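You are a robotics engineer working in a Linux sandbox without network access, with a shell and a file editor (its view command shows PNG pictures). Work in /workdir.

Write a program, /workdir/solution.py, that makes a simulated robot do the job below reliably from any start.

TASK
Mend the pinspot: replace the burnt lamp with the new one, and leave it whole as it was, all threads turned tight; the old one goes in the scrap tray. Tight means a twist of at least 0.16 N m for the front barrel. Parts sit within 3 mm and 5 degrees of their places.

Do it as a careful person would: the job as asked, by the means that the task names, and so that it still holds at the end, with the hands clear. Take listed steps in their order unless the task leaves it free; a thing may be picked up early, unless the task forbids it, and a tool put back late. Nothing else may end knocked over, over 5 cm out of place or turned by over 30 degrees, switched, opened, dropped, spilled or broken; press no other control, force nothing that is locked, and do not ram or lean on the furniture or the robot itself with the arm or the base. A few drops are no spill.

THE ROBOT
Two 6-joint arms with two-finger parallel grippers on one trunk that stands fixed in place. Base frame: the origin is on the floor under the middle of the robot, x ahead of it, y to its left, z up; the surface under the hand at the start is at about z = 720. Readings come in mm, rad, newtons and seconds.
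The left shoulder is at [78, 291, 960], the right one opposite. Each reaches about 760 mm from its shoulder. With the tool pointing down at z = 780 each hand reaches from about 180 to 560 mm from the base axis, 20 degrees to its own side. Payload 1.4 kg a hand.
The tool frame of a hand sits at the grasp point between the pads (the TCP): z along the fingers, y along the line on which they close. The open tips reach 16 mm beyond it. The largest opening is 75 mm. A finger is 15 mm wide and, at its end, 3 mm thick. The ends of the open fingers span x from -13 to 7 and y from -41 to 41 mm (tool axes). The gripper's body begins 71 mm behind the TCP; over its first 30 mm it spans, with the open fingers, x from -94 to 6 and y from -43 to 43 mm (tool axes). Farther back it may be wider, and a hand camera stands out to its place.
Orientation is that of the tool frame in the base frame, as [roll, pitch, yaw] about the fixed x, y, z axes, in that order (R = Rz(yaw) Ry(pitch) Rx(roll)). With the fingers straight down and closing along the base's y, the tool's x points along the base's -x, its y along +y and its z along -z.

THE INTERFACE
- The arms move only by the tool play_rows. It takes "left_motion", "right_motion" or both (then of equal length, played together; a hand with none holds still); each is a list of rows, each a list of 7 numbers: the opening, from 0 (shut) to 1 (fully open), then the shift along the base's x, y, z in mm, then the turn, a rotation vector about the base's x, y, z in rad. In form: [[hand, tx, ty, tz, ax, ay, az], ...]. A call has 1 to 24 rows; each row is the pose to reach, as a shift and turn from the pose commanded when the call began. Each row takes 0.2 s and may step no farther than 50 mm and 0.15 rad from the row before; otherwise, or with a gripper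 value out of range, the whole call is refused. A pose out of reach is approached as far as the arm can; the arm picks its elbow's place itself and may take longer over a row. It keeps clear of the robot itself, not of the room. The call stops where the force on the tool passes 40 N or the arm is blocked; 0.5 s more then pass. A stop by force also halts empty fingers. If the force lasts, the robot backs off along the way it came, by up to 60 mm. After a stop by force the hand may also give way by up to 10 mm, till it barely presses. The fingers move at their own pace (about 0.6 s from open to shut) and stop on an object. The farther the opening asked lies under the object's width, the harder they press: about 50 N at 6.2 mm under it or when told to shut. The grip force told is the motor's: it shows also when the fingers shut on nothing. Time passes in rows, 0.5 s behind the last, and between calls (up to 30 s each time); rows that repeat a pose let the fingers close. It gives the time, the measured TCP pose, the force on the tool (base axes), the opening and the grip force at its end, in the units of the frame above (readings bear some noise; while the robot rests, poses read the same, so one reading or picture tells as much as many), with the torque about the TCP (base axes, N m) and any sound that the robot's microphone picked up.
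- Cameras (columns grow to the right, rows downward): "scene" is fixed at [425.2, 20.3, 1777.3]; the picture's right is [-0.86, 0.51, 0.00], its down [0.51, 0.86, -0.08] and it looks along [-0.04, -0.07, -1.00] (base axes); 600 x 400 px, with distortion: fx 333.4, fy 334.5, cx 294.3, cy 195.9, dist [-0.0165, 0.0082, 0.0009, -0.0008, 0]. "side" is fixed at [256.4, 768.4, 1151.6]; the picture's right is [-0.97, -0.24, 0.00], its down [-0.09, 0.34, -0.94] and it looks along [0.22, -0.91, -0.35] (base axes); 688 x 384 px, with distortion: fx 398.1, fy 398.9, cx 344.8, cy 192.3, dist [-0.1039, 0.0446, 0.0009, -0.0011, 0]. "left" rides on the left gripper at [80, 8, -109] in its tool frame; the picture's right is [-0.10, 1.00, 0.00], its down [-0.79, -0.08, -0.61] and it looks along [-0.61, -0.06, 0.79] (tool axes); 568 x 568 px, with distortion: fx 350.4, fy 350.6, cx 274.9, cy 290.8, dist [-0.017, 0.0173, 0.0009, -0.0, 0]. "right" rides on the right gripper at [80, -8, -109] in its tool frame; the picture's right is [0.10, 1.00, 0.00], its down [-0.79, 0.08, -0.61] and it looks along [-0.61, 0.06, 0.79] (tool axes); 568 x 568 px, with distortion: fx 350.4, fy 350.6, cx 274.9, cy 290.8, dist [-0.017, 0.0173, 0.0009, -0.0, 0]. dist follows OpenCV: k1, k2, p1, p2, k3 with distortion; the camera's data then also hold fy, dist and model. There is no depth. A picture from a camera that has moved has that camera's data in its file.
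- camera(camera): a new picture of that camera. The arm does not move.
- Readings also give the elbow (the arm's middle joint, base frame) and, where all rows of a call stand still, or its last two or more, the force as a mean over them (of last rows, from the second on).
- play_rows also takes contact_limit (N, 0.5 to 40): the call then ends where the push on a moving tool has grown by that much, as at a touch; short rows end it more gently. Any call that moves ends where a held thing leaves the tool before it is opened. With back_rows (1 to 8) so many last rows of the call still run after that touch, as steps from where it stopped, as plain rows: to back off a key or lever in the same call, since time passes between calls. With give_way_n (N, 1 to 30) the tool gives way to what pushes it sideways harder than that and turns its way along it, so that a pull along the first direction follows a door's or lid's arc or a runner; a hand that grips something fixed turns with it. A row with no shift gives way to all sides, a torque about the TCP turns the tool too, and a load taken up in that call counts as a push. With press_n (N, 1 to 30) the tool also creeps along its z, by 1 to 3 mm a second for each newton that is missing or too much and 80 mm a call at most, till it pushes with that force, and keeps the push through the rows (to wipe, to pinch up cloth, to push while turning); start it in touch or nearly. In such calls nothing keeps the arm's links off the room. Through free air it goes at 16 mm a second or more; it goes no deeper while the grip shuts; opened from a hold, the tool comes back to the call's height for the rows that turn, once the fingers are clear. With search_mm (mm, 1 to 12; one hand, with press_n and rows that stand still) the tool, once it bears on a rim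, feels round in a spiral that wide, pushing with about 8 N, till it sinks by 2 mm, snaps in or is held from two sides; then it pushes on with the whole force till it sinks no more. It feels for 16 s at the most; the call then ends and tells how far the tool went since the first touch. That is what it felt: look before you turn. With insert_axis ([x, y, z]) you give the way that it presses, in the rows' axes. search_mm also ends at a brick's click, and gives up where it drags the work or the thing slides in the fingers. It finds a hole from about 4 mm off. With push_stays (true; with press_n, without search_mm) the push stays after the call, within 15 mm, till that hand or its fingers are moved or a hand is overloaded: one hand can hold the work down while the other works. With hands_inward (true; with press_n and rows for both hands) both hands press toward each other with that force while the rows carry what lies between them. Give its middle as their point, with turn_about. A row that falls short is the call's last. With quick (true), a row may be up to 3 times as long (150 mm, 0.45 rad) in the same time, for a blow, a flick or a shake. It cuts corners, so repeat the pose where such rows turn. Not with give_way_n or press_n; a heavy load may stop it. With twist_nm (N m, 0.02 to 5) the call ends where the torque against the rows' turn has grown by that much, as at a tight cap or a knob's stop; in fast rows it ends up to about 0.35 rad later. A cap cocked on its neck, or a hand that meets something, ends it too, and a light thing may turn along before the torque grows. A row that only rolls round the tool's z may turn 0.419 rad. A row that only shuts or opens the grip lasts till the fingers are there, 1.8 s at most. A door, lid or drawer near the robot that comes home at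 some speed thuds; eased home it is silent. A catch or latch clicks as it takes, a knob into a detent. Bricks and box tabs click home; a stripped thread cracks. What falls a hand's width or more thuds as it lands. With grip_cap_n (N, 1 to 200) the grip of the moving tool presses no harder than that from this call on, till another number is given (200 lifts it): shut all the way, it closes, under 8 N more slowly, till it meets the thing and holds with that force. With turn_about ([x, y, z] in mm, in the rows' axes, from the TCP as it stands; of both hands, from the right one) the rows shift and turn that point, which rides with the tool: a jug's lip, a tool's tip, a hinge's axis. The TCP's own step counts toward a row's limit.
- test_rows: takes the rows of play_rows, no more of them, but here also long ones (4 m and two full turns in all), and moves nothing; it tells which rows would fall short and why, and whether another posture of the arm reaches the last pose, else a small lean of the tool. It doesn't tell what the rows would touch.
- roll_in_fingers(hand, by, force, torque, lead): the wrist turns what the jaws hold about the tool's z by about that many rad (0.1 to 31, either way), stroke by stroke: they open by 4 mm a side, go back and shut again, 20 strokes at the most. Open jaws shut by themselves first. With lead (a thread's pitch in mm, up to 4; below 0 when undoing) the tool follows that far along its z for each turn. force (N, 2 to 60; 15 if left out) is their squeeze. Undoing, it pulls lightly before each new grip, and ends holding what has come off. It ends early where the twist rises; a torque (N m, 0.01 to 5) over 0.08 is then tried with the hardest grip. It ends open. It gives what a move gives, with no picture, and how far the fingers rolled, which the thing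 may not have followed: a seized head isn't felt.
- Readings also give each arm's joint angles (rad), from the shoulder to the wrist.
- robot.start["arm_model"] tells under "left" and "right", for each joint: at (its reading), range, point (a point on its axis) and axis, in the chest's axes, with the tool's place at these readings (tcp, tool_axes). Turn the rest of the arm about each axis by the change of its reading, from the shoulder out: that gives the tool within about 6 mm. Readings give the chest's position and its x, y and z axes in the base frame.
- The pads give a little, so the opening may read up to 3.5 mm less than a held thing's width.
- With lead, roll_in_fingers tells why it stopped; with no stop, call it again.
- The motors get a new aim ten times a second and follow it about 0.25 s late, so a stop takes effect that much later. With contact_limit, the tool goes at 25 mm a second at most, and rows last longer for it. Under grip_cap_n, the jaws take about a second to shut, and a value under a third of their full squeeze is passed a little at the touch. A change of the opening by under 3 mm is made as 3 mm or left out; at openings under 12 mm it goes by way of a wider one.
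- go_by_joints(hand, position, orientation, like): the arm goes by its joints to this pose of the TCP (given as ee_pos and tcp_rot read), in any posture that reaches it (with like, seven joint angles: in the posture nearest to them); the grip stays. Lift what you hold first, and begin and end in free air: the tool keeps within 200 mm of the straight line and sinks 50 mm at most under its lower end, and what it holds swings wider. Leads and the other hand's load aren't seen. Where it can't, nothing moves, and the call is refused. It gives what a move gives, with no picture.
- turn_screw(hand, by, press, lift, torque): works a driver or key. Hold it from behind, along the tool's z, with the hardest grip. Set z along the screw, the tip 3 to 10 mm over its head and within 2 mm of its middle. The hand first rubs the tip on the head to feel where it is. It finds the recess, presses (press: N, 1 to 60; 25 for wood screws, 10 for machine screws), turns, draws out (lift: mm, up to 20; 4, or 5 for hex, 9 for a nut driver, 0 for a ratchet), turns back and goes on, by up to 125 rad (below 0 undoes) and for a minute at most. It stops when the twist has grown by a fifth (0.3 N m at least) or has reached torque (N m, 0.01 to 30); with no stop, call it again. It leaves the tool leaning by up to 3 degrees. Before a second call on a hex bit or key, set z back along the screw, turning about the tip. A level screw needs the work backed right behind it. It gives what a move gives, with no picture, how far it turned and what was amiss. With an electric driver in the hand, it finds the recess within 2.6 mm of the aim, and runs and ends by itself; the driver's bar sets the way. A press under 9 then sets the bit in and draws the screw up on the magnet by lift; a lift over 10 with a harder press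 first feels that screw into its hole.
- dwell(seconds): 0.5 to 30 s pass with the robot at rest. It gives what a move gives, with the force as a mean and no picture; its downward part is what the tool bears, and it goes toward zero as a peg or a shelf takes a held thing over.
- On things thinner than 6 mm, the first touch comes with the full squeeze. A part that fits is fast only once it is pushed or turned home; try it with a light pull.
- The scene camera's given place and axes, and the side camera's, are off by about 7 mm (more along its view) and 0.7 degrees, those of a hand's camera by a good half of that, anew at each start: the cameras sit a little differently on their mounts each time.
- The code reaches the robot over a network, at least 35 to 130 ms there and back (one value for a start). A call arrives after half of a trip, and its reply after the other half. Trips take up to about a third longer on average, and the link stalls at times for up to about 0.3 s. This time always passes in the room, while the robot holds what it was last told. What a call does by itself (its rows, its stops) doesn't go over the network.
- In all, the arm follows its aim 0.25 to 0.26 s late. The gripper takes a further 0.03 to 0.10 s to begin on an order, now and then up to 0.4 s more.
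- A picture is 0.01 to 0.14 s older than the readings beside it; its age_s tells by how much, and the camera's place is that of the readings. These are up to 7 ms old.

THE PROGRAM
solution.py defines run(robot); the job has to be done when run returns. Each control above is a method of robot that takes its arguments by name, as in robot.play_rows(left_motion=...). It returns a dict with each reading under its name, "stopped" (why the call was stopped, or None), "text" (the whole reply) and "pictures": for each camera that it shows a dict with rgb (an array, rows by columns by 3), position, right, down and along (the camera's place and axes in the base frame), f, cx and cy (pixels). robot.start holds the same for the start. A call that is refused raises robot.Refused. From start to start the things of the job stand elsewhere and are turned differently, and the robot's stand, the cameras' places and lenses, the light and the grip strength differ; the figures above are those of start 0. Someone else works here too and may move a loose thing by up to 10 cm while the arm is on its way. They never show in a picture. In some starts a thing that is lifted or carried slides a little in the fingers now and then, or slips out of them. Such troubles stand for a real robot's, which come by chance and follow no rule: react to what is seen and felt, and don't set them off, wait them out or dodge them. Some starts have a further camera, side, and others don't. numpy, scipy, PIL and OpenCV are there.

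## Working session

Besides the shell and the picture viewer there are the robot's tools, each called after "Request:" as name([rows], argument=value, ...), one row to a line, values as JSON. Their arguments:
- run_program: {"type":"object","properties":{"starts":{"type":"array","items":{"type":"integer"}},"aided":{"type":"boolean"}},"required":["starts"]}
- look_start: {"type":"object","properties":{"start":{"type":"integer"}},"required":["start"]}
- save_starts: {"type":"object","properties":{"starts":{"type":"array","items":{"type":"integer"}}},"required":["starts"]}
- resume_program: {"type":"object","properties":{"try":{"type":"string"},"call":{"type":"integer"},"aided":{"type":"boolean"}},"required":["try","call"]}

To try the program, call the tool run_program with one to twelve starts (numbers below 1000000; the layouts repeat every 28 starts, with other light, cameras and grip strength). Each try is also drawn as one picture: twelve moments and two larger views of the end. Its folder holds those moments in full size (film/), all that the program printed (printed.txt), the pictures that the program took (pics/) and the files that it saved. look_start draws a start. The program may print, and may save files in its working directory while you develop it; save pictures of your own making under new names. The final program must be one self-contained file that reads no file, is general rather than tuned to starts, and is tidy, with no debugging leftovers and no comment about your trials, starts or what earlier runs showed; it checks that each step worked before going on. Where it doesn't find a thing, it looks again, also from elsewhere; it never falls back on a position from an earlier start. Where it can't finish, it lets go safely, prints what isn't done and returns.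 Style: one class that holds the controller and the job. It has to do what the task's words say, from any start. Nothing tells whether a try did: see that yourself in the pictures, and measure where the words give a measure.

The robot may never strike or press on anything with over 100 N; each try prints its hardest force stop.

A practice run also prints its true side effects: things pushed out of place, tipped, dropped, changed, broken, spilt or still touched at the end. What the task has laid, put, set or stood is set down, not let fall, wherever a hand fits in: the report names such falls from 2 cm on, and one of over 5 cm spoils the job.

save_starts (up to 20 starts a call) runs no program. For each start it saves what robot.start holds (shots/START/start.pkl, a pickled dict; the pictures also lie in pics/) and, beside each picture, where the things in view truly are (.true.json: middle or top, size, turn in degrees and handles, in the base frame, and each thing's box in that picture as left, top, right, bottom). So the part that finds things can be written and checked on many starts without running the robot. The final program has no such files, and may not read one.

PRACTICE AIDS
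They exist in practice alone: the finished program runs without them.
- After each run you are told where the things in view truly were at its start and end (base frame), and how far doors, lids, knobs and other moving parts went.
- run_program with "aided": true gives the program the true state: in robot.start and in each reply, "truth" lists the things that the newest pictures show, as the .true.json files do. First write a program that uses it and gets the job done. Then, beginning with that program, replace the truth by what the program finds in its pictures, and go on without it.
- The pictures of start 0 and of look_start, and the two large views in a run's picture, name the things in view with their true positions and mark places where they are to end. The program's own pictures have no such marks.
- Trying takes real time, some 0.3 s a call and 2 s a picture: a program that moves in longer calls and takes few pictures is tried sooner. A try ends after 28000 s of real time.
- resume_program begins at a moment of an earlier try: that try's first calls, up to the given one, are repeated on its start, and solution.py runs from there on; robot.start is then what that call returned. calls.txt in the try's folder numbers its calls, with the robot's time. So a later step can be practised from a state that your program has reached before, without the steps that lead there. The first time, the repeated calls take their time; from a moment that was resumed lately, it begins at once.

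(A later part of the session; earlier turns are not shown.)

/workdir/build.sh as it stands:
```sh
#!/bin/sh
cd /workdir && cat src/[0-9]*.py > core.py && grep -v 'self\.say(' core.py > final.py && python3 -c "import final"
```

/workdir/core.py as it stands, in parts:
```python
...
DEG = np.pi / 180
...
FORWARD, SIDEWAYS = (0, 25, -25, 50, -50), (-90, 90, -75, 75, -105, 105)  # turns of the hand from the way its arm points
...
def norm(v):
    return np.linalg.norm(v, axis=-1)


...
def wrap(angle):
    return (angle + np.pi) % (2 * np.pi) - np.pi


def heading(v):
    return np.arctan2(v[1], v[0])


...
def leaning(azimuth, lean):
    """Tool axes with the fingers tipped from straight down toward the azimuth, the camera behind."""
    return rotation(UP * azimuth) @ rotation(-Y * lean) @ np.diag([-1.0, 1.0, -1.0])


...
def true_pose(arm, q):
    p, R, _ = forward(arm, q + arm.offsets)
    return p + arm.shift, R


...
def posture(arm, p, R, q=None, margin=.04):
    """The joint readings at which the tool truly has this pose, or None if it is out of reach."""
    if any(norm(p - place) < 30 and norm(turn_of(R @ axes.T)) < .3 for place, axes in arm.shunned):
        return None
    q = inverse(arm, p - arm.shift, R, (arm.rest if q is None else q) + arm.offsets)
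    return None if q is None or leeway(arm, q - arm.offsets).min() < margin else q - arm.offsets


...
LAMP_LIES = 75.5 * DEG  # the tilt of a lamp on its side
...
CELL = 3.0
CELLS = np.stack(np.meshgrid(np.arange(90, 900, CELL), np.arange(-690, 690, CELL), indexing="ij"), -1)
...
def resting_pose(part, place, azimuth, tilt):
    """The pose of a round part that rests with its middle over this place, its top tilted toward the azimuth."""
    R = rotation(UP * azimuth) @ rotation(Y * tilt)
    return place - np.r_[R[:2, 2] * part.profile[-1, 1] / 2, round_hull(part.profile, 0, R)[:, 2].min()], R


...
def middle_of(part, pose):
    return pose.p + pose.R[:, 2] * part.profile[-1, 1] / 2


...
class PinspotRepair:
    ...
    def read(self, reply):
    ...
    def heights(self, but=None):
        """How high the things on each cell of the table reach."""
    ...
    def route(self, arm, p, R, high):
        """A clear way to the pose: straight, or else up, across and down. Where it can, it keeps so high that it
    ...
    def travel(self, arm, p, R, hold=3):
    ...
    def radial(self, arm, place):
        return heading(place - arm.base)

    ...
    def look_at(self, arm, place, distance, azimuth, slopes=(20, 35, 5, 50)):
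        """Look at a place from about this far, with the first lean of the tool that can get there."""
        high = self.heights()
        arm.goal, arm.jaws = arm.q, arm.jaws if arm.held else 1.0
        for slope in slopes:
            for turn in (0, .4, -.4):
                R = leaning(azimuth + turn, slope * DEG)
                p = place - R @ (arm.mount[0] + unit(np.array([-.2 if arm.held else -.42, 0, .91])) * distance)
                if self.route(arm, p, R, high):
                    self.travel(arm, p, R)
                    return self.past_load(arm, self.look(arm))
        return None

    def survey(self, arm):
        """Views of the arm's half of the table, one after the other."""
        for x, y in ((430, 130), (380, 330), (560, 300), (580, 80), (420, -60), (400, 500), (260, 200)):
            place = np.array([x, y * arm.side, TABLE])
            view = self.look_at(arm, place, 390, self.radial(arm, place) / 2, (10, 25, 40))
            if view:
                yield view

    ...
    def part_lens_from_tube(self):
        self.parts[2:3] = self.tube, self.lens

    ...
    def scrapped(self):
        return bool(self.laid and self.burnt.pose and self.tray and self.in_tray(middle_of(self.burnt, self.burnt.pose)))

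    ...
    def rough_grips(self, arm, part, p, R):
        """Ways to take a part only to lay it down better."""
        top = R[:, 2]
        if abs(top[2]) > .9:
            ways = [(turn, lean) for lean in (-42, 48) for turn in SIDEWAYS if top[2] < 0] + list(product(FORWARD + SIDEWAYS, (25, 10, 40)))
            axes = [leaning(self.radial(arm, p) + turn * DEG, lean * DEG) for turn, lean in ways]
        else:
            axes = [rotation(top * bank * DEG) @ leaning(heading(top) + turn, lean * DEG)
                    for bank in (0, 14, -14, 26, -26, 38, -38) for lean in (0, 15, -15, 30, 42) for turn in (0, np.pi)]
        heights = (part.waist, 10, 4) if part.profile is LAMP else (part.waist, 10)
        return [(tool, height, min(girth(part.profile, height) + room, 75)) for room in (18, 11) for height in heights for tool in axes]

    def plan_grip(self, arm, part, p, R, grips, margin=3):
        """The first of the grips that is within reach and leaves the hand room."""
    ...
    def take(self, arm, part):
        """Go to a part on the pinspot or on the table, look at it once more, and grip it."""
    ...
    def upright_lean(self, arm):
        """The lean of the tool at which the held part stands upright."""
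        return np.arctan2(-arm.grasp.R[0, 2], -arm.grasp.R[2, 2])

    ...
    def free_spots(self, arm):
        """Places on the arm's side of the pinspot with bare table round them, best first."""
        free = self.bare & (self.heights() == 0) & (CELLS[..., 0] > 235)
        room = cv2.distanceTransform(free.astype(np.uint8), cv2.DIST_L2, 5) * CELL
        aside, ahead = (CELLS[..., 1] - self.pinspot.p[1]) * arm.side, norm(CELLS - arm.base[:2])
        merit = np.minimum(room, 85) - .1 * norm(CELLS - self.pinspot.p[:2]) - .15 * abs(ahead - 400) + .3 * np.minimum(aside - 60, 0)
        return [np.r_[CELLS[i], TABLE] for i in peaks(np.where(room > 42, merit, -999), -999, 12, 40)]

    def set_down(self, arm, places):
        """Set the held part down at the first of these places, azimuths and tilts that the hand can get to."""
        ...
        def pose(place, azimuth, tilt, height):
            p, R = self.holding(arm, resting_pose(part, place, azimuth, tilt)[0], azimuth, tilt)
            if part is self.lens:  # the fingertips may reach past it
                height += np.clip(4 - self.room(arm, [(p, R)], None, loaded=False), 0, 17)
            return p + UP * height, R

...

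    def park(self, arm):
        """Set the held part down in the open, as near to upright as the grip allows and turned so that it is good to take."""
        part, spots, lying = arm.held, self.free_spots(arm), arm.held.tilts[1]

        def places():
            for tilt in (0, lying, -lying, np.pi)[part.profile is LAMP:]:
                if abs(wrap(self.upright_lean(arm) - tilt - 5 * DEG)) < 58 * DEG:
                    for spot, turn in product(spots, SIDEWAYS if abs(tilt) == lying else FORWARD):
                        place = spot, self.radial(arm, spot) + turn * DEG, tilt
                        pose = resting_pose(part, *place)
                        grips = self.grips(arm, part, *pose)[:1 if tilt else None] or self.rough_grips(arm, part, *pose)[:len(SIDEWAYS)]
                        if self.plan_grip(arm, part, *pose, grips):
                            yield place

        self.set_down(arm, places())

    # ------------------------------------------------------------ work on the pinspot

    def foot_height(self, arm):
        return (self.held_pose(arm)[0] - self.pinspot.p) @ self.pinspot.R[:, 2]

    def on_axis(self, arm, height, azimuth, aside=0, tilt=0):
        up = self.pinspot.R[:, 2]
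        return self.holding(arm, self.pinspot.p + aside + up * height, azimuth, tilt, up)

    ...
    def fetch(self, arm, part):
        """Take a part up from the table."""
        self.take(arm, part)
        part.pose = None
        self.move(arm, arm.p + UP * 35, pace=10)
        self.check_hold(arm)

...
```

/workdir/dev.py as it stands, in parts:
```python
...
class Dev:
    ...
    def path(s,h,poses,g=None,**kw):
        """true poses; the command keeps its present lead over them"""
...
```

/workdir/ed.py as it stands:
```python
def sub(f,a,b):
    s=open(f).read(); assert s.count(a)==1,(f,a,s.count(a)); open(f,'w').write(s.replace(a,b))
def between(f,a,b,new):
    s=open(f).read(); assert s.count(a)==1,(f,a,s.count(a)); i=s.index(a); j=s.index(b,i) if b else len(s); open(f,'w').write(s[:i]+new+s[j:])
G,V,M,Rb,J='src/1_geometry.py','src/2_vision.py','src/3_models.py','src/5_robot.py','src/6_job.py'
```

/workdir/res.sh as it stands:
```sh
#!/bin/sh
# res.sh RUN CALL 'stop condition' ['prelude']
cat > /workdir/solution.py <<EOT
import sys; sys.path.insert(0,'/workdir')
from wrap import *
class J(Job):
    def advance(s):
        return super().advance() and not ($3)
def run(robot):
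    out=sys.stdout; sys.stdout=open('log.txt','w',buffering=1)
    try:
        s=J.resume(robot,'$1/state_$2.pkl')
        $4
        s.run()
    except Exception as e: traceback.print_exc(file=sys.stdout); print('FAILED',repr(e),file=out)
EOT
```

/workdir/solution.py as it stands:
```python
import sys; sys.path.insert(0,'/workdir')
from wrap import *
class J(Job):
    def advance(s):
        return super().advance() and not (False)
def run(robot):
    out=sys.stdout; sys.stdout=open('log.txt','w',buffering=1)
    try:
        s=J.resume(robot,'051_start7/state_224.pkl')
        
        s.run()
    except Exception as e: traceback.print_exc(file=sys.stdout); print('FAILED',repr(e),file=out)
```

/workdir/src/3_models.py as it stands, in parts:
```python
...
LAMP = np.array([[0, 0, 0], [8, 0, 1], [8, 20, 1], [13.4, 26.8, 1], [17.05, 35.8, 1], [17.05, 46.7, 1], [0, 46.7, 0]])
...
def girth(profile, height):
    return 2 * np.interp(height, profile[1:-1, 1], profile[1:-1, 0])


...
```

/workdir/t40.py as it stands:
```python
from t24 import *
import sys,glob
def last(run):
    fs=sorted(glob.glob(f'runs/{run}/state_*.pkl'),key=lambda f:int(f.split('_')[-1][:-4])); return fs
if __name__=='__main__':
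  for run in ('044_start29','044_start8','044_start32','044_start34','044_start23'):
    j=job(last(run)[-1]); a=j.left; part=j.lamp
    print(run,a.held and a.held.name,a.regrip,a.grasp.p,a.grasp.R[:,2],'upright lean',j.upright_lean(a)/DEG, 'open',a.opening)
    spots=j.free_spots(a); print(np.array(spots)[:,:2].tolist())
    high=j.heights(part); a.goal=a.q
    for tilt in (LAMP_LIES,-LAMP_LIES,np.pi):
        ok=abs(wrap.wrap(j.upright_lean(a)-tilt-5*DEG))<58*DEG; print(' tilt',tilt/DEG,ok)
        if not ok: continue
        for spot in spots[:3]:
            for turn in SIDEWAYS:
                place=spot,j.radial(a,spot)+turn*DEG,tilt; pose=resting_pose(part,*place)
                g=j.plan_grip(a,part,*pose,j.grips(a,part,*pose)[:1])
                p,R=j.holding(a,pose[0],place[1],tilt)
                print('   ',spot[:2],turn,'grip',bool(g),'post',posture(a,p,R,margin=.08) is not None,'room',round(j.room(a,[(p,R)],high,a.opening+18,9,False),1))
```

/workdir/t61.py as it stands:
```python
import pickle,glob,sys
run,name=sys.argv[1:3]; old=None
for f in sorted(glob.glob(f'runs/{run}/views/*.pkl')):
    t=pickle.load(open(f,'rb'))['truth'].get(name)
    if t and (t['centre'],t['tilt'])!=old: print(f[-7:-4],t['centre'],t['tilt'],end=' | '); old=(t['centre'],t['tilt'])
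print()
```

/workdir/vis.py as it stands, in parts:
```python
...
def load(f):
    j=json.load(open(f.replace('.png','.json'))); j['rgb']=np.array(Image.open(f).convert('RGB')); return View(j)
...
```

Request:
resume_program(try="runs/051_start7", call=224, aided=true)

```text
start 7: the program ran to its end; ended at 1090 s after 289 calls; force stops 0; side effects: ps barrel on the floor; picture: runs/052_start7/film.png
truly, at the start (base frame, mm): amber filter lens middle [505.0, 30.0, 848.0], turned -90.0 degrees; new lamp middle [495.0, 205.0, 734.0], turned -145.0 degrees; front barrel middle [505.0, 30.0, 826.0], turned -90.0 degrees; scrap tray top [400.0, -177.0, 724.0], turned -86.0 degrees; scrap tray middle [400.0, -177.0, 736.0], turned -86.0 degrees; pinspot body middle [505.0, 30.0, 758.0], turned -90.0 degrees; lamp block middle [517.0, 294.0, 729.0], turned -99.0 degrees
truly, at the end (base frame, mm): lens tube middle [505.0, 31.0, 817.0], turned -89.0 degrees; amber filter lens middle [505.0, 30.0, 848.0], turned -89.0 degrees; new lamp middle [504.0, 30.0, 804.0], turned 15.0 degrees; front barrel middle [743.0, 178.0, 28.0], turned 118.0 degrees; burnt lamp middle [399.0, -176.0, 738.0], turned -178.0 degrees; scrap tray top [400.0, -177.0, 724.0], turned -86.0 degrees; scrap tray middle [400.0, -177.0, 736.0], turned -86.0 degrees; lamp block middle [517.0, 294.0, 729.0], turned -99.0 degrees
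```

```bash
cd /workdir; grep -v "lower\|  plug" runs/052_start7/log.txt | cut -c1-200 | head -90
```

```text
     226 heard thud
      226 TRUTH new lamp [495.0, 205.0, 734.0] -> [387.0, 140.0, 734.0] tilt 75
[227 t478 c2]   loose new lamp (array([397.7, 135.1, 729. ]), array([0.1, 1. , 0.3]), 0.79, np.float64(1.48))
[229 t483 c3]   loose new lamp (array([398.3, 134.5, 729.6]), array([0. , 1. , 0.3]), 0.68, np.float64(1.37))
[232 t489 c3]   at grip [-0.5  0.1 -1.2]
[234 t493 c3] state [] held ['new lamp', None] scrapped True tight False
[240 t508 c4]   side 0.93 215 [-2.   0.6 -0.9]
[240 t508 c4]   grasp 0.79 [29.3 -0.1 31.2] [-40.8   0.2 -40.2] 
[240 t508 c4]   line up [ -2.2   3.8 110.6] pin 0.77 82 [523.2  22.8 720.7] [ 0.1 -0.2]
[243 t511 c4]   side 0.95 216 [-1.   0.8 -1.1]
[243 t511 c5]   grasp 0.71 [29.4 -0.1 30. ] [-42.6   0.1 -38.3] 
[243 t511 c5]   line up [ 0.  -1.4 94.3] pin 0.77 88 [522.3  22.6 720.8] [ 0.4 -0.3]
[254 t528 c5]   side 0.96 186 [-1.5  0.4 -1. ]
[254 t528 c6]   grasp 0.78 [33.5  0.1 26. ] [-48.2  -0.1 -30.9] 
[254 t528 c6]   line up [-5.1  2.6 61.9] pin 0.86 95 [523.   23.  720.7] [ 0.4 -0.3]
[257 t533 c6] state ['new lamp'] held [None, None] scrapped True tight False
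[265 t550 c6]   at grip [ 0.8  0.  -0.5]
     273 heard snap
[276 t574 c6] state ['new lamp'] held [None, None] scrapped True tight False
[279 t583 c7]   loose tube with the lens (array([ 554.6, -139.5,  752.5]), array([0., 0., 1.]), 0.82, np.float64(1.64))
[282 t590 c7]   at grip [-0.1  0.3  0.3]
[284 t594 c7] state ['new lamp'] held [None, 'tube with the lens'] scrapped True tight False
[286 t600 c7]   grasp 0.92 [11.7  0.3 24.7] [-23.8  -0.1 -52.1] 
[286 t600 c7]   line up [  3.8  -1.4 138.2] pin 0.91 110 [521.4  23.7 720.8] [0.  0.1]
[288 t602 c8]   grasp 0.96 [11.7  0.4 24.7] [-23.9  -0.2 -52.1] 
[288 t602 c8]   line up [ -1.1   0.3 128.7] pin 0.89 117 [521.4  23.8 720.8] [-0.   0.2]
[304 t630 c8] state ['new lamp', 'tube with the lens'] held [None, None] scrapped True tight False
[306 t635 c9]   loose front barrel (array([390.5, -32.5, 765.5]), array([ 0., -0.,  1.]), 0.88, np.float64(1.52))
[312 t646 c9]   at grip [1.6 1.  0.2]
[314 t650 c9] state ['new lamp', 'tube with the lens'] held [None, 'front barrel'] scrapped True tight False
[315 t654 c9] PRACTICE DROP at [441.2  -9.2 979.9]
     316 heard thud
     317 heard thud, thud
[319 t662 c10] 
Setback: the front barrel slipped out of the fingers.
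[322 t667 c10]   fell back? 0.17 21 4.0 0.11
[324 t670 c11]   loose front barrel None
[326 t675 c11]   loose front barrel None
[328 t679 c12]   loose front barrel None
[330 t682 c12]   loose front barrel None
[332 t686 c13]   loose front barrel None
[334 t692 c14]   loose front barrel None
[335 t695 c14]   missed by 109
[335 t695 c14] 
Setback: the right hand does not get to [ 137. -217.  948.].
[338 t703 c14]   fell back? 0.14 18 4.4 0.11
[340 t707 c15]   loose front barrel None
[342 t712 c16]   loose front barrel None
[344 t716 c17]   loose front barrel None
[346 t720 c18]   loose front barrel None
[348 t724 c19]   loose front barrel None
[350 t730 c20]   loose front barrel None
[351 t734 c20]   missed by 15
[352 t734 c20]   loose front barrel None
[352 t734 c20] 
Setback: the front barrel is nowhere in sight.
[356 t744 c20]   fell back? 0.14 18 3.7 0.12
[358 t747 c21]   loose front barrel None
[360 t751 c22]   loose front barrel None
[362 t755 c22]   loose front barrel None
[364 t759 c23]   loose front barrel None
[366 t763 c24]   loose front barrel None
[368 t769 c24]   loose front barrel None
[369 t772 c24]   missed by 95
[369 t772 c24] 
Setback: the left hand does not get to [136. 224. 948.].
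[372 t780 c25]   fell back? 0.09 12 3.4 0.12
[374 t783 c26]   loose front barrel None
[376 t788 c27]   loose front barrel None
[378 t792 c28]   loose front barrel None
[380 t796 c28]   loose front barrel None
[382 t800 c29]   loose front barrel None
[384 t806 c30]   loose front barrel None
[386 t811 c31]   loose front barrel None
[386 t811 c31] 
Setback: the front barrel is nowhere in sight.
[390 t822 c31]   fell back? 0.15 19 8.0 0.1
[392 t825 c32]   loose front barrel (array([728.3, -79.7, 748.8]), array([ 1. ,  0.1, -0. ]), 0.57, np.float64(0.97))
[394 t832 c32]   loose front barrel None
[396 t835 c33]   loose front barrel None
[399 t843 c34]   loose front barrel None
[401 t847 c34]   loose front barrel None
[403 t850 c35]   loose front barrel None
[405 t854 c36]   loose front barrel (array([ 733.6, -103.2,  748.9]), array([ 1. , -0.1,  0. ]), 0.63, np.float64(1.02))
[407 t860 c36]   loose front barrel None
[409 t864 c37]   loose front barrel None
[412 t872 c38]   loose front barrel None
[413 t876 c38]   missed by 18
[414 t876 c39]   loose front barrel None
[414 t876 c39] 
```

```bash
cd /workdir; sed -n '224,228p' runs/052_start7/calls.txt | cut -c1-260; sed -n '224,228p' runs/051_start7/calls.txt | cut -c1-260; python3 - <<'E'
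from ed import *
sub(Rb,'''                if self.route(arm, p, R, high):
                    self.travel(arm, p, R)
                    return self.past_load''','''                if p[0] > 175 and self.route(arm, p, R, high):
                    self.travel(arm, p, R)
                    return self.past_load''')
sub(Rb,'self.radial(arm, place) / 2, (10, 25, 40))','self.radial(arm, place) / 2, (10, 25, 40, -10))')
E
./build.sh; ./res.sh 051_start7 224 's.plugged' 's.drop=None; s.left.retired=False'; python3 - <<'E'
import pickle,glob,numpy as np
xs=[]
for f in glob.glob('/workdir/runs/05[01]_start*/views/*.pkl')+glob.glob('/workdir/runs/047_start*/views/*.pkl'):
    d=pickle.load(open(f,'rb')); p=d['tool'][0]
    if p[0]<230: xs.append((round(p[0]),round(p[1]),round(p[2]),f.split('/')[3][9:],f[-7:-4]))
print(len(xs),sorted(xs)[:60])
E
```

```text
224 468.3 s camera
225 472.4 s play_rows
226 477.8 s play_rows
227 477.9 s camera
228 482.8 s play_rows
224 468.3 s camera
225 471.9 s play_rows
226 476.8 s play_rows
227 476.9 s camera
228 478.4 s play_rows
51 [(152, 238, 975, '38', '301'), (156, 227, 975, '38', '323'), (159, 224, 979, '38', '367'), (167, -291, 955, '32', '419'), (168, -292, 953, '32', '352'), (168, -290, 953, '32', '394'), (168, -286, 954, '32', '231'), (169, -294, 953, '32', '444'), (169, -293, 953, '32', '256'), (169, -289, 953, '32', '306'), (170, -294, 951, '32', '373'), (170, -294, 952, '32', '327'), (170, -292, 952, '32', '206'), (171, -295, 952, '32', '281'), (173, 232, 982, '38', '345'), (177, 234, 986, '38', '389'), (184, 295, 950, '9', '522'), (184, 296, 950, '9', '366'), (185, 300, 949, '9', '472'), (187, 301, 951, '7', '245'), (188, 295, 947, '7', '303'), (188, 300, 951, '7', '413'), (188, 302, 951, '7', '299'), (188, 302, 951, '7', '301'), (188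, 303, 951, '7', '297'), (188, 307, 947, '9', '422'), (189, 304, 951, '7', '467'), (192, 304, 950, '7', '357'), (193, 302, 949, '7', '363'), (193, 303, 950, '7', '359'), (193, 303, 950, '7', '361'), (194, -306, 946, '1', '205'), (194, -306, 946, '1', '207'), (196, -311, 949, '7', '395'), (197, -310, 950, '7', '499'), (198, -313, 949, '7', '339'), (201, -323, 946, '7', '443'), (202, -319, 946, '7', '279'), (214, -207, 984, '9', '335'), (214, -206, 985, '9', '491'), (214, 414, 916, '38', '429'), (216, -205, 986, '9', '541'), (218, -206, 986, '9', '391'), (219, -207, 984, '9', '441'), (219, -134, 824, '37', '296'), (221, -136, 818, '37', '289'), (223, -134, 817, '37', '298'), (225, -285, 942, '37', '214'), (226, -133, 816, '37', '316'), (229, -129, 801, '37', '334'), (230, -122, 822, '37', '341')]
```

Request:
resume_program(try="runs/051_start7", call=227, aided=true)

```text
start 7: the program ran to its end; ended at 575 s after 53 calls; force stops 0; side effects: ps lamp is still touched; picture: runs/053_start7/film.png
truly, at the start (base frame, mm): amber filter lens middle [505.0, 30.0, 848.0], turned -90.0 degrees; new lamp middle [495.0, 205.0, 734.0], turned -145.0 degrees; front barrel middle [505.0, 30.0, 826.0], turned -90.0 degrees; scrap tray top [400.0, -177.0, 724.0], turned -86.0 degrees; scrap tray middle [400.0, -177.0, 736.0], turned -86.0 degrees; pinspot body middle [505.0, 30.0, 758.0], turned -90.0 degrees; lamp block middle [517.0, 294.0, 729.0], turned -99.0 degrees
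truly, at the end (base frame, mm): lens tube middle [537.0, -132.0, 747.0], turned -110.0 degrees; amber filter lens middle [537.0, -132.0, 778.0], turned -110.0 degrees; new lamp middle [231.0, 406.0, 938.0], turned -45.0 degrees; front barrel middle [374.0, -26.0, 766.0], turned -133.0 degrees; burnt lamp middle [399.0, -176.0, 738.0], turned -178.0 degrees; scrap tray top [400.0, -177.0, 724.0], turned -86.0 degrees; scrap tray middle [400.0, -177.0, 736.0], turned -86.0 degrees; lamp block middle [517.0, 294.0, 729.0], turned -99.0 degrees
```

```bash
cd /workdir; grep -v "lower\|  plug" runs/053_start7/log.txt | cut -c1-200 | head -70
```

```text
[227 t479 c1]   loose new lamp (array([392.1, 210.1, 739.9]), array([-0.,  0., -1.]), 0.62, np.float64(1.38))
[231 t493 c2]   loose new lamp (array([395.4, 207.4, 742.9]), array([-0.,  0., -1.]), 0.63, np.float64(1.47))
[234 t499 c2]   at grip [-0.4  0.6 -0.1]
[236 t503 c2] state [] held ['new lamp', None] scrapped True tight False
[236 t503 c4] 
Setback: there is no place to set the new lamp down.
[240 t514 c7] 
Setback: there is no place to set the new lamp down.
[243 t518 c9] 
Setback: there is no place to set the new lamp down.
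[246 t523 c11] 
Setback: there is no place to set the new lamp down.
[249 t528 c13] 
Setback: there is no place to set the new lamp down.
[252 t532 c15] 
Setback: there is no place to set the new lamp down.
[255 t537 c17] 
Setback: there is no place to set the new lamp down.
[258 t541 c19] 
Setback: there is no place to set the new lamp down.
[261 t546 c21] 
Setback: there is no place to set the new lamp down.
[264 t550 c23] 
Setback: there is no place to set the new lamp down.
[267 t555 c25] 
Setback: there is no place to set the new lamp down.
Setback: there is no place to set the new lamp down.
Setback: there is no place to set the new lamp down.
Not done: plugging the new lamp in, putting tube and lens back, screwing the front barrel on tight.
```

View /workdir/runs/053_start7/film.png

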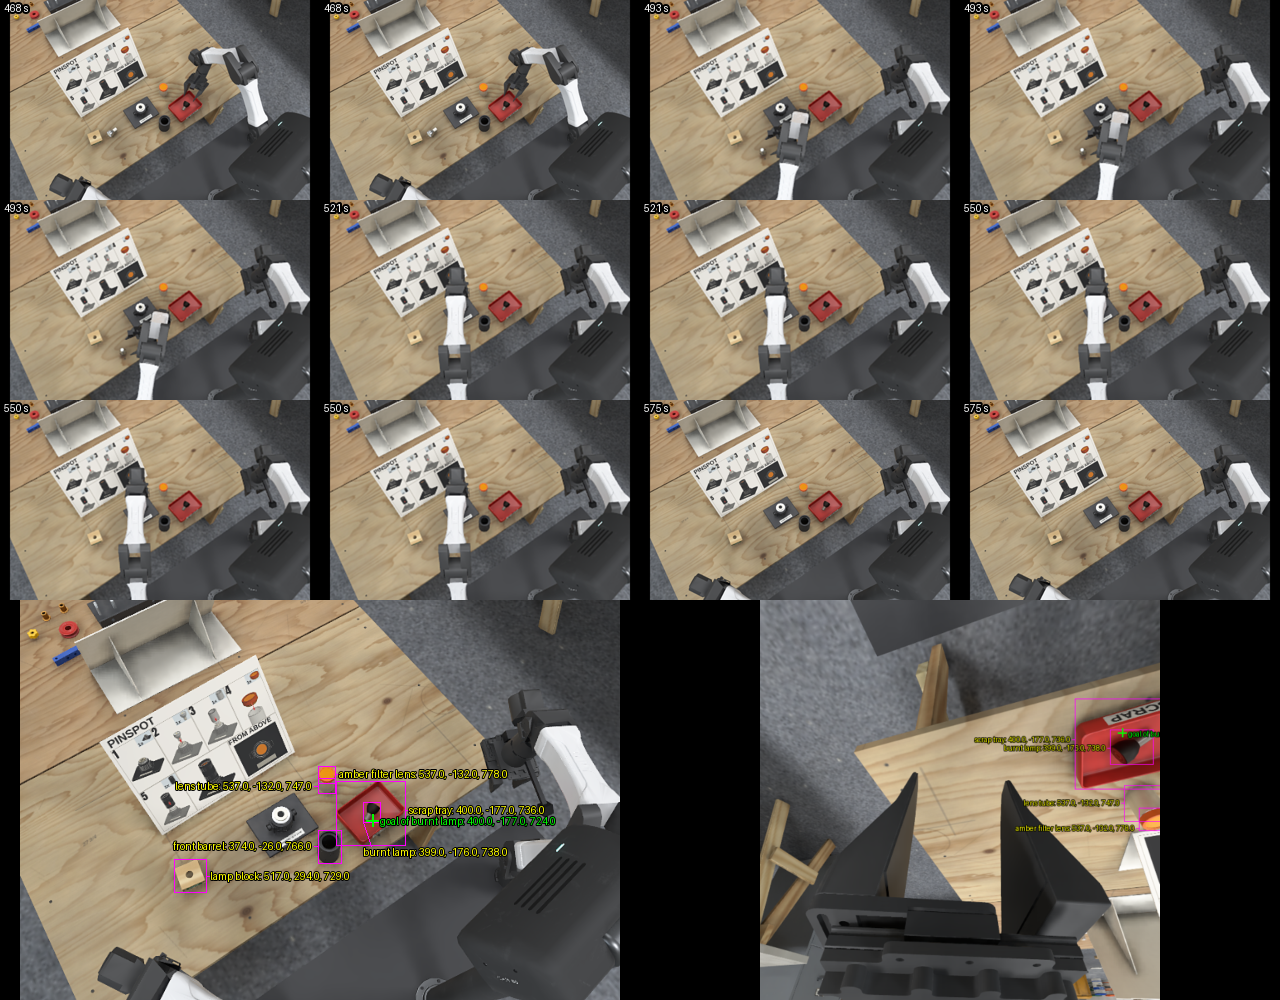

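```bash
cd /workdir; cat t41.py | head -30; cat > t67.py <<'E'
"""kinematic test of regripping"""
from t44 import *
import sys,collections
from multiprocessing import Pool
class K(PinspotRepair):
    def say(s,*a): pass
    def at(s,arm,q): arm.q=arm.goal=q; arm.p,arm.R=true_pose(arm,q)
    def follow(s,arm,way,*a,**k): s.at(arm,way[-1]); arm.opening=arm.opening if arm.held else arm.jaws*75
    def settle(s,*a,**k): pass
    def set_jaws(s,arm,o,sq=0): arm.jaws=o/75; arm.opening=o
    def close_on(s,arm,part,w): arm.jaws=0; arm.opening=w; s.trace.append(f'grip{round(lean(arm))}')
    def look(s,arm): return None
    def sight_grasp(s,*a): return True
    def sight_loose(s,v,part,guess=None,afresh=False):
        t=np.arccos(np.clip(guess.R[2,2],-1,1))/DEG; lo,hi={'filter lens':(70,108),'new lamp':(15,132),'front barrel':(31,147),'lens tube':(39,139)}[part.name]
        new=0 if t<lo else np.pi if t>hi else part.tilts[1]
        if abs(new/DEG-t)<1: return guess
        s.trace.append(f'topple{round(t)}'); p,R=resting_pose(part,np.r_[middle_of(part,guess)[:2],720],heading(guess.R[:,2]),new); return Record(p=p,R=R)
def lean(arm): return np.arctan2(-arm.R[2,0],-arm.R[2,2])/DEG
import core; core.find_block=lambda v:None
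def one(a):
    run,key,tilt,seed=a; rng=np.random.default_rng(seed); fs=last(run)
    for f in fs:
        j=fix(job(f))
        if j.scrapped(): break
    j.__class__=K; j.trace=[]; part=getattr(j,key)
    if key in('tube','lens'): j.part_lens_from_tube(); j.tube.pose=j.stack.pose
    part.pose=None; arm=part.arm
    for x in (j.left,j.right): j.at(x,posture(x,np.array([235,400*x.side,950.]),leaning(.4*x.side,10*DEG))); x.opening=75; x.retired=True; x.held=None
    free=j.bare&(j.heights()==0); room=cv2.distanceTransform(free.astype(np.uint8),cv2.DIST_L2,5)*CELL; d=CELLS-j.pinspot.p[:2]
    C=CELLS[(room>40)&(norm(d)<260)&(d[...,1]*arm.side>-20)]; c=C[rng.integers(len(C))]
    p,R=resting_pose(part,np.r_[c,720],rng.uniform(-np.pi,np.pi),tilt); part.pose=Record(p=p,R=R); errs=0; t0=time.time()
    for _ in range(16):
        arm=part.arm
        try:
            if not arm.held: j.fetch(arm,part)
            elif arm.regrip: j.park(arm); j.trace.append(f'park{round(np.arccos(np.clip(part.pose.R[2,2],-1,1))/DEG)}')
            else: return True,a,c,j.trace
        except RuntimeError as e:
            j.trace.append(str(e)[:40]); errs+=1
            if errs>2: break
    return False,a,c,j.trace
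import time
if __name__=='__main__':
    runs=[os.path.basename(r) for r in sorted(glob.glob('runs/05[01]_start*')+glob.glob('runs/047_start*')) if 'scrapped True' in open(r+'/log.txt').read() and os.path.exists(r+'/state_33.pkl')][:int(sys.argv[1])]
    for spec in sys.argv[2:]:
        key,t=spec.split(':'); tilt={'l':LAMP_LIES if key=='lamp' else np.pi/2,'i':np.pi,'u':0}[t]
        with Pool(2) as P: R=P.map(one,[(r,key,tilt,k) for k,r in enumerate(runs)],1)
        print(spec,sum(r[0] for r in R),'of',len(R),'grips',[sum(x.startswith('grip') for x in r[3]) for r in R if r[0]])
        for r in [r for r in R if not r[0]][:4]: print('   ',r[1][0],r[2],r[3][:7])
        print('  eg',[r[3] for r in R if r[0]][:1])
E
time python3 t67.py 12 lamp:i barrel:i lens:i
```

```text
from t40 import *
def why(j,arm,part,p,R,grips):
    high=j.heights(part)
    for axes,height,opening in grips:
        place = p + R[:, 2] * height - axes @ [-2, 0, part.bite]
        shallow = max(0, 3 - j.room(arm, [(place, axes)], None, opening)) / -axes[2, 2]
        place = place - axes[:, 2] * shallow
        poses = [(place - axes[:, 2] * back, axes) for back in (0, 15, 30, 60)]
        print('  z',axes[:,2],'y',axes[:,1],height,round(opening,1),'shallow',round(shallow,1),'room',round(j.room(arm, poses, high, opening, 3),1),[posture(arm, *pose, margin=.06) is not None for pose in (poses[0], poses[-1], (place + UP * 30, axes))])
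if __name__=='__main__':
  j=job(last('044_start29')[-1]); a=j.left; part=j.lamp
  spot=np.array([453,372,720.])
  for turn in (-90,90):
    pose=resting_pose(part,spot,j.radial(a,spot)+turn*DEG,LAMP_LIES); print(pose[0])
    why(j,a,part,*pose,j.grips(a,part,*pose))
  a.held=None
  why(j,a,part,*pose,j.grips(a,part,*pose))
  j=job(last('044_start27')[-1]); a=j.left; part=j.lamp; print(part.pose.p,part.pose.R[:,2],j.block and j.block.p)
  why(j,a,part,part.pose.p,part.pose.R,j.grips(a,part,part.pose.p,part.pose.R)+j.rough_grips(a,part,part.pose.p,part.pose.R)[:24])Traceback (most recent call last):
  File "/workdir/t67.py", line 45, in <module>
    runs=[os.path.basename(r) for r in sorted(glob.glob('runs/05[01]_start*')+glob.glob('runs/047_start*')) if 'scrapped True' in open(r+'/log.txt').read() and os.path.exists(r+'/state_33.pkl')][:int(sys.argv[1])]
                                                                                                                                  ~~~~^^^^^^^^^^^^^^
FileNotFoundError: [Errno 2] No such file or directory: 'runs/050_start32/log.txt'

real	0m0.840s
user	0m0.860s
sys	0m0.097s
```

```bash
cd /workdir; cat t40.py | head -24; sed -i "s#glob.glob('runs/05\[01\]_start\*')#glob.glob('runs/051_start*')#" t67.py; time python3 t67.py 12 lamp:i barrel:i lens:i
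```

```text
from t24 import *
import sys,glob
def last(run):
    fs=sorted(glob.glob(f'runs/{run}/state_*.pkl'),key=lambda f:int(f.split('_')[-1][:-4])); return fs
if __name__=='__main__':
  for run in ('044_start29','044_start8','044_start32','044_start34','044_start23'):
    j=job(last(run)[-1]); a=j.left; part=j.lamp
    print(run,a.held and a.held.name,a.regrip,a.grasp.p,a.grasp.R[:,2],'upright lean',j.upright_lean(a)/DEG, 'open',a.opening)
    spots=j.free_spots(a); print(np.array(spots)[:,:2].tolist())
    high=j.heights(part); a.goal=a.q
    for tilt in (LAMP_LIES,-LAMP_LIES,np.pi):
        ok=abs(wrap.wrap(j.upright_lean(a)-tilt-5*DEG))<58*DEG; print(' tilt',tilt/DEG,ok)
        if not ok: continue
        for spot in spots[:3]:
            for turn in SIDEWAYS:
                place=spot,j.radial(a,spot)+turn*DEG,tilt; pose=resting_pose(part,*place)
                g=j.plan_grip(a,part,*pose,j.grips(a,part,*pose)[:1])
                p,R=j.holding(a,pose[0],place[1],tilt)
                print('   ',spot[:2],turn,'grip',bool(g),'post',posture(a,p,R,margin=.08) is not None,'room',round(j.room(a,[(p,R)],high,a.opening+18,9,False),1))
lamp:i 0 of 12 grips []
    047_start23 [624.  72.] ['grip40', 'there is no place to set the new lamp do', 'there is no place to set the new lamp do', 'there is no place to set the new lamp do']
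    047_start29 [390. 117.] ['grip-42', 'there is no place to set the new lamp do', 'there is no place to set the new lamp do', 'there is no place to set the new lamp do']
    047_start33 [570. 189.] ['grip-42', 'there is no place to set the new lamp do', 'there is no place to set the new lamp do', 'there is no place to set the new lamp do']
    047_start34 [618. -45.] ['the left hand finds no way to grip the n', 'grip40', 'there is no place to set the new lamp do', 'there is no place to set the new lamp do']
  eg []
barrel:i 8 of 12 grips [4, 3, 4, 3, 4, 4, 3, 4]
    047_start33 [606. -81.] ['grip40', 'park180', 'grip-42', 'there is no place to set the front barre', 'there is no place to set the front barre', 'there is no place to set the front barre']
    047_start38 [ 486. -108.] ['grip25', 'park180', 'grip-42', 'there is no place to set the front barre', 'there is no place to set the front barre', 'there is no place to set the front barre']
    051_start10 [ 399. -156.] ['grip25', 'park180', 'grip-42', 'there is no place to set the front barre', 'there is no place to set the front barre', 'there is no place to set the front barre']
    051_start3 [348. -60.] ['grip-42', 'there is no place to set the front barre', 'there is no place to set the front barre', 'there is no place to set the front barre']
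  eg [['grip40', 'park180', 'grip-42', 'park90', 'grip-42', 'park0', 'grip39']]
lens:i 5 of 12 grips [3, 3, 3, 3, 3]
    047_start29 [330.  -6.] ['grip-42', 'there is no place to set the filter lens', 'there is no place to set the filter lens', 'there is no place to set the filter lens']
    047_start33 [ 615. -183.] ['grip25', 'there is no place to set the filter lens', 'there is no place to set the filter lens', 'there is no place to set the filter lens']
    047_start34 [ 654. -258.] ['grip40', 'there is no place to set the filter lens', 'there is no place to set the filter lens', 'there is no place to set the filter lens']
    047_start37 [ 312. -153.] ['grip10', 'there is no place to set the filter lens', 'there is no place to set the filter lens', 'there is no place to set the filter lens']
  eg [['grip40', 'park90', 'grip-42', 'park0', 'grip32']]
real	1m1.028s
user	1m53.199s
sys	0m0.440s
```

```bash
cd /workdir; python3 - <<'E'
from ed import *
between(J,'    def park(self, arm):','    # ------------------------------------------------------------ work on the pinspot','''    def park(self, arm):
        """Set the held part down in the open, as near to upright as the grip allows and turned so that it is good to take.
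        One that is upside down is leant over until it sinks onto its side."""
        part, spots, lying = arm.held, self.free_spots(arm), arm.held.tilts[1]
        leant = (lying, 100 * DEG) if part is self.lens else (lying, 105 * DEG, 120 * DEG)
        tilts = [(0, 0)] * (part.profile is not LAMP) + [(side * tilt, side * lying) for tilt in leant for side in (1, -1)] + [(np.pi, np.pi)]

        def places():
            for (tilt, rest), choosy in product(tilts, (True, False)):
                if abs(wrap(self.upright_lean(arm) - tilt - 5 * DEG)) < 58 * DEG:
                    for turn, spot in ((turn, spot) for spot in spots for turn in SIDEWAYS * bool(tilt) + FORWARD):
                        azimuth = self.radial(arm, spot) + turn * DEG
                        pose = resting_pose(part, spot, azimuth, rest)
                        grips = self.grips(arm, part, *pose)[:1 if tilt else None] or self.rough_grips(arm, part, *pose)[:10]
                        if not choosy or self.plan_grip(arm, part, *pose, grips):
                            yield spot, azimuth, tilt

        self.set_down(arm, places())

''')
sub(J,'for turn, spot in ((turn, spot) for spot in spots for turn in SIDEWAYS * bool(tilt) + FORWARD):','for spot, turn in product(spots, SIDEWAYS * bool(tilt) + FORWARD):')
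sub(J,'''            ways = [(turn, lean) for lean in (-42, 48) for turn in SIDEWAYS if top[2] < 0] + list(product(FORWARD + SIDEWAYS, (25, 10, 40)))
            axes = [leaning(self.radial(arm, p) + turn * DEG, lean * DEG) for turn, lean in ways]
''','''            axes = [leaning(self.radial(arm, p) + turn * DEG, lean * DEG)
                    for lean in ((25, 10, 40) if top[2] > 0 else (46, 38, -40, 25, 10)) for turn in FORWARD + SIDEWAYS]
''')
sub(J,'''        return [(tool, height, min(girth(part.profile, height) + room, 75)) for room in (18, 11) for height in heights for tool in axes]''',
'''        return [(tool, height, min(girth(part.profile, height) + room, 75)) for room in (18, 11) for height in heights for tool in axes]''')
E
./build.sh; time python3 t67.py 14 lamp:i barrel:i lens:i
```

```text
lamp:i 14 of 14 grips [2, 2, 2, 2, 2, 2, 2, 2, 2, 2, 2, 2, 2, 2]
  eg [['grip46', 'topple105', 'park76', 'grip-27']]
barrel:i 14 of 14 grips [3, 3, 3, 3, 3, 3, 4, 3, 3, 4, 3, 4, 3, 3]
  eg [['grip46', 'park90', 'grip-42', 'park0', 'grip39']]
lens:i 14 of 14 grips [3, 4, 4, 4, 3, 3, 4, 4, 3, 3, 4, 3, 4, 3]
  eg [['grip46', 'park90', 'grip-42', 'park0', 'grip32']]
real	0m47.356s
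user	1m30.943s
sys	0m0.520s
```

```bash
cd /workdir; time python3 t67.py 16 lamp:l barrel:l lens:l tube:l lens:u tube:u
```

```text
lamp:l 16 of 16 grips [2, 2, 2, 2, 1, 2, 2, 2, 2, 2, 2, 1, 2, 2, 1, 2]
  eg [['grip30', 'park76', 'grip-27']]
barrel:l 15 of 16 grips [3, 3, 3, 3, 3, 3, 3, 3, 3, 2, 3, 3, 3, 2, 3]
    047_start23 [ 678. -117.] ['the right hand finds no way to grip the ', 'the left hand finds no way to grip the f', 'the right hand finds no way to grip the ']
  eg [['grip0', 'park90', 'grip-42', 'park0', 'grip25']]
lens:l 15 of 16 grips [3, 3, 3, 3, 3, 3, 3, 3, 2, 2, 3, 3, 3, 3, 3]
    047_start23 [ 687. -114.] ['the right hand finds no way to grip the ', 'the left hand finds no way to grip the f', 'the right hand finds no way to grip the ']
  eg [['grip-30', 'park90', 'grip-42', 'park0', 'grip25']]
tube:l 15 of 16 grips [3, 3, 3, 3, 3, 3, 3, 3, 2, 2, 3, 3, 3, 3, 3]
    047_start23 [678. -75.] ['the right hand finds no way to grip the ', 'the left hand finds no way to grip the l', 'the right hand finds no way to grip the ']
  eg [['grip-30', 'park90', 'grip-42', 'park0', 'grip25']]
lens:u 16 of 16 grips [1, 1, 1, 1, 1, 1, 1, 1, 1, 1, 1, 1, 1, 1, 1, 1]
  eg [['grip46']]
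tube:u 16 of 16 grips [1, 1, 1, 1, 1, 1, 1, 2, 1, 1, 1, 1, 1, 1, 1, 1]
  eg [['grip46']]
real	0m53.341s
user	1m40.346s
sys	0m0.548s
```

```bash
cd /workdir; ./res.sh 051_start7 224 's.plugged' 's.drop=None; s.left.retired=False'
```

```text
(no output)
```

Request:
resume_program(try="runs/051_start7", call=227, aided=true)

```text
start 7: the program ran to its end; ended at 638 s after 79 calls; force stops 0; side effects: none; picture: runs/054_start7/film.png
truly, at the start (base frame, mm): amber filter lens middle [505.0, 30.0, 848.0], turned -90.0 degrees; new lamp middle [495.0, 205.0, 734.0], turned -145.0 degrees; front barrel middle [505.0, 30.0, 826.0], turned -90.0 degrees; scrap tray top [400.0, -177.0, 724.0], turned -86.0 degrees; scrap tray middle [400.0, -177.0, 736.0], turned -86.0 degrees; pinspot body middle [505.0, 30.0, 758.0], turned -90.0 degrees; lamp block middle [517.0, 294.0, 729.0], turned -99.0 degrees
truly, at the end (base frame, mm): lens tube middle [537.0, -132.0, 747.0], turned -110.0 degrees; amber filter lens middle [537.0, -132.0, 778.0], turned -110.0 degrees; new lamp middle [504.0, 30.0, 804.0], turned 86.0 degrees; front barrel middle [374.0, -26.0, 766.0], turned -133.0 degrees; burnt lamp middle [399.0, -176.0, 738.0], turned -178.0 degrees; scrap tray top [400.0, -177.0, 724.0], turned -86.0 degrees; pinspot body middle [504.0, 30.0, 758.0], turned -90.0 degrees; pinspot leaflet middle [757.0, 96.0, 853.0], turned -88.0 degrees; scrap tray middle [400.0, -177.0, 736.0], turned -86.0 degrees; lamp block middle [517.0, 294.0, 729.0], turned -99.0 degrees
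```

```bash
cd /workdir; grep -v "lower\|  plug" runs/054_start7/log.txt | cut -c1-200 | head -50; echo; grep "state\|Setback\|TRUTH" runs/051_start1/log.txt | cut -c1-170 | head -40
```

```text
[227 t479 c1]   loose new lamp (array([392.4, 210.1, 740. ]), array([-0.,  0., -1.]), 0.54, np.float64(1.26))
[230 t489 c2]   loose new lamp None
[230 t489 c2] 
Setback: the new lamp is not where it was.
[233 t495 c2]   fell back? 0.14 11 6.5 0.39
[235 t499 c3]   loose new lamp (array([396.1, 212. , 742.7]), array([ 0., -0., -1.]), 0.47, np.float64(1.21))
[237 t502 c4]   loose new lamp (array([395.5, 212. , 741. ]), array([ 0.,  0., -1.]), 0.41, np.float64(1.12))
[237 t502 c4] state [] held [None, None] scrapped True tight False
[239 t507 c4]   loose new lamp (array([399.2, 210.6, 742. ]), array([ 0.,  0., -1.]), 0.48, np.float64(1.16))
[242 t514 c4]   at grip [0.3 0.8 1.1]
[244 t518 c4] state [] held ['new lamp', None] scrapped True tight False
[247 t527 c5]   grasp 0.81 [-5.5 -0.1 -3.5] [42.1  0.2 38.8] 
[249 t533 c5]   at spot [ 1.7 -0.5 -0.6]
[253 t538 c5]   loose new lamp (array([433.6, 167.1, 732.9]), array([0.1, 1. , 0.3]), 0.61, np.float64(1.29))
[253 t538 c5] state [] held [None, None] scrapped True tight False
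[256 t549 c6]   loose new lamp (array([429.6, 170.2, 730.1]), array([0.1, 1. , 0.3]), 0.67, np.float64(1.38))
[260 t557 c6]   at grip [ 0.1 -0.4 -0.6]
[262 t561 c6] state [] held ['new lamp', None] scrapped True tight False
[268 t575 c7]   side 0.97 223 [-2.3  0.1 -1.1]
[268 t575 c7]   grasp 0.85 [29.  -0.4 32.7] [-40.6   0.6 -40.5] 
[268 t575 c7]   line up [ -0.4  -0.7 111.4] pin 0.77 84 [523.4  23.3 720.8] [ 0.2 -0.2]
[271 t578 c7]   side 0.97 221 [-1.4  0.9 -1.1]
[271 t578 c8]   grasp 0.76 [29.  -0.4 32. ] [-42.2   0.4 -38.8] 
[271 t578 c8]   line up [ 0.7  0.2 93.4] pin 0.84 97 [522.5  22.6 720.8] [ 0.4 -0.3]
[284 t597 c8]   side 0.96 186 [-1.4  0.7 -0.9]
[284 t597 c8]   grasp 0.72 [29.8 -0.4 31. ] [-42.2   0.3 -38.8] 
[284 t597 c8]   line up [-1.3  0.7 62.4] pin 0.81 91 [522.6  22.5 720.6] [ 0.4 -0.3]
[287 t602 c8] state ['new lamp'] held [None, None] scrapped True tight False
[293 t616 c8]   at grip [-0.4  0.8 -1.3]
     300 heard snap
[303 t638 c9] state ['new lamp'] held [None, None] scrapped True tight False
The pinspot is mended.

[33 t60 c8] state ['burnt lamp', 'tube with the lens', 'front barrel'] held [None, None] scrapped False tight False
[37 t68 c9] state ['burnt lamp', 'tube with the lens', 'front barrel'] held [None, None] scrapped False tight False
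[68 t122 c13] state ['burnt lamp', 'tube with the lens', 'front barrel'] held [None, None] scrapped False tight False
[163 t323 c15] state ['burnt lamp', 'tube with the lens'] held [None, 'front barrel'] scrapped False tight False
[171 t340 c15] state ['burnt lamp', 'tube with the lens'] held [None, None] scrapped False tight False
[183 t361 c16] state ['burnt lamp'] held [None, 'tube with the lens'] scrapped False tight False
Setback: the tube with the lens slipped out of the fingers.
[205 t403 c19] state ['burnt lamp'] held [None, None] scrapped False tight False
[211 t412 c21] state ['burnt lamp'] held [None, None] scrapped False tight False
[217 t422 c22] state ['burnt lamp'] held [None, None] scrapped False tight False
[240 t478 c24] state [] held [None, 'burnt lamp'] scrapped False tight False
[252 t506 c26] state [] held [None, None] scrapped True tight False
Setback: the fingers did not close on the new lamp.
Setback: the fingers did not close on the new lamp.
[292 t581 c29] state [] held ['new lamp', None] scrapped True tight False
[301 t600 c30] state [] held [None, None] scrapped True tight False
[308 t615 c30] state [] held ['new lamp', None] scrapped True tight False
[335 t658 c33] state ['new lamp'] held [None, None] scrapped True tight False
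[348 t688 c33] state ['new lamp'] held [None, None] scrapped True tight False
[355 t703 c34] state ['new lamp'] held [None, 'lens tube'] scrapped True tight False
[363 t719 c35] state ['new lamp'] held [None, None] scrapped True tight False
Setback: the lens tube does not keep its place.
Setback: the lens tube does not keep its place.
Setback: the lens tube does not keep its place.
Setback: the lens tube does not keep its place.
Setback: the lens tube does not keep its place.
Setback: the lens tube does not keep its place.
Setback: the lens tube does not keep its place.
Setback: the lens tube does not keep its place.
```

```bash
cd /workdir; awk '/^\[252/,/^\[308/' runs/051_start1/log.txt | cut -c1-170; python3 t61.py 051_start1 'new lamp'; python3 t61.py 051_start1 'lamp block';  ./res.sh 051_start1 348 's.parts[-2] in s.fitted' 's.drop=None'
```

```text
[252 t506 c26]   loose burnt lamp (array([ 381.6, -330. ,  737.4]), array([0.9, 0.4, 0.3]), 0.87, np.float64(1.49))
[252 t506 c26]   scrapped (array([ 361.3, -339.9,  731.5]), np.float64(1.49)) True
[252 t506 c26] state [] held [None, None] scrapped True tight False
[255 t515 c26]   loose new lamp (array([438.9, 266.1, 732.6]), array([ 0.6, -0.7,  0.3]), 0.67, np.float64(1.26))
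[260 t524 c26] 
Setback: the fingers did not close on the new lamp.
[268 t538 c27]   loose new lamp (array([439.1, 269. , 733.1]), array([ 0.7, -0.7,  0.3]), 0.65, np.float64(1.24))
[270 t541 c27]   loose new lamp (array([437.6, 267.7, 732.4]), array([ 0.7, -0.7,  0.3]), 0.68, np.float64(1.37))
[272 t544 c28]   loose new lamp (array([439.5, 268. , 732.6]), array([ 0.7, -0.7,  0.3]), 0.69, np.float64(1.28))
[276 t552 c28] 
Setback: the fingers did not close on the new lamp.
[284 t566 c29]   loose new lamp (array([439.5, 268.7, 732.1]), array([ 0.7, -0.7,  0.3]), 0.63, np.float64(1.23))
[292 t581 c29] state [] held ['new lamp', None] scrapped True tight False
[295 t589 c29]   grasp 0.37 [-13.6  -0.   16.5] [-57.3  -0.    0.8]
[301 t600 c30]   loose new lamp (array([477.1, 122.3, 732.8]), array([0.3, 0.9, 0.2]), 0.5, np.float64(1.17))
[301 t600 c30] state [] held [None, None] scrapped True tight False
[303 t604 c30]   loose new lamp (array([475.6, 121.5, 732.9]), array([0.3, 0.9, 0.3]), 0.71, np.float64(1.48))
[308 t615 c30] state [] held ['new lamp', None] scrapped True tight False
003 [438.0, 264.0, 733.0] 75 | 295 [487.0, 150.0, 782.0] 78 | 301 [476.0, 121.0, 734.0] 75 | 312 [456.0, -19.0, 851.0] 2 | 316 [455.0, -20.0, 836.0] 3 | 331 [456.0, -21.0, 805.0] 2 | 338 [455.0, -20.0, 805.0] 0 | 350 [455.0, -20.0, 804.0] 0 | 
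003 [398.0, 225.0, 729.0] 0 | 266 [395.0, 222.0, 729.0] 0 | 282 [394.0, 222.0, 729.0] 0 | 
```

Request:
resume_program(try="runs/051_start1", call=348, aided=true)

```text
start 1: the program ran to its end; ended at 1040 s after 167 calls; force stops 0; side effects: none; picture: runs/055_start1/film.png
truly, at the start (base frame, mm): amber filter lens middle [455.0, -20.0, 848.0], turned -90.0 degrees; new lamp middle [438.0, 264.0, 733.0], turned 97.0 degrees; front barrel middle [455.0, -20.0, 826.0], turned -90.0 degrees; scrap tray top [390.0, -321.0, 724.0], turned -61.0 degrees; lamp block middle [398.0, 225.0, 729.0], turned -118.0 degrees; pinspot body middle [455.0, -20.0, 758.0], turned -90.0 degrees; scrap tray middle [390.0, -321.0, 736.0], turned -61.0 degrees; pinspot leaflet middle [679.0, -52.0, 853.0], turned -94.0 degrees
truly, at the end (base frame, mm): lens tube middle [454.0, -20.0, 817.0], turned 55.0 degrees; amber filter lens middle [454.0, -20.0, 848.0], turned 160.0 degrees; new lamp middle [455.0, -20.0, 804.0], turned 133.0 degrees; front barrel middle [475.0, -169.0, 766.0], turned -91.0 degrees; burnt lamp middle [380.0, -328.0, 738.0], turned -84.0 degrees; scrap tray top [390.0, -321.0, 724.0], turned -61.0 degrees; pinspot body middle [455.0, -20.0, 758.0], turned -90.0 degrees; pinspot leaflet middle [679.0, -52.0, 853.0], turned -94.0 degrees; lamp block middle [394.0, 222.0, 729.0], turned -119.0 degrees; scrap tray middle [390.0, -321.0, 736.0], turned -61.0 degrees
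```

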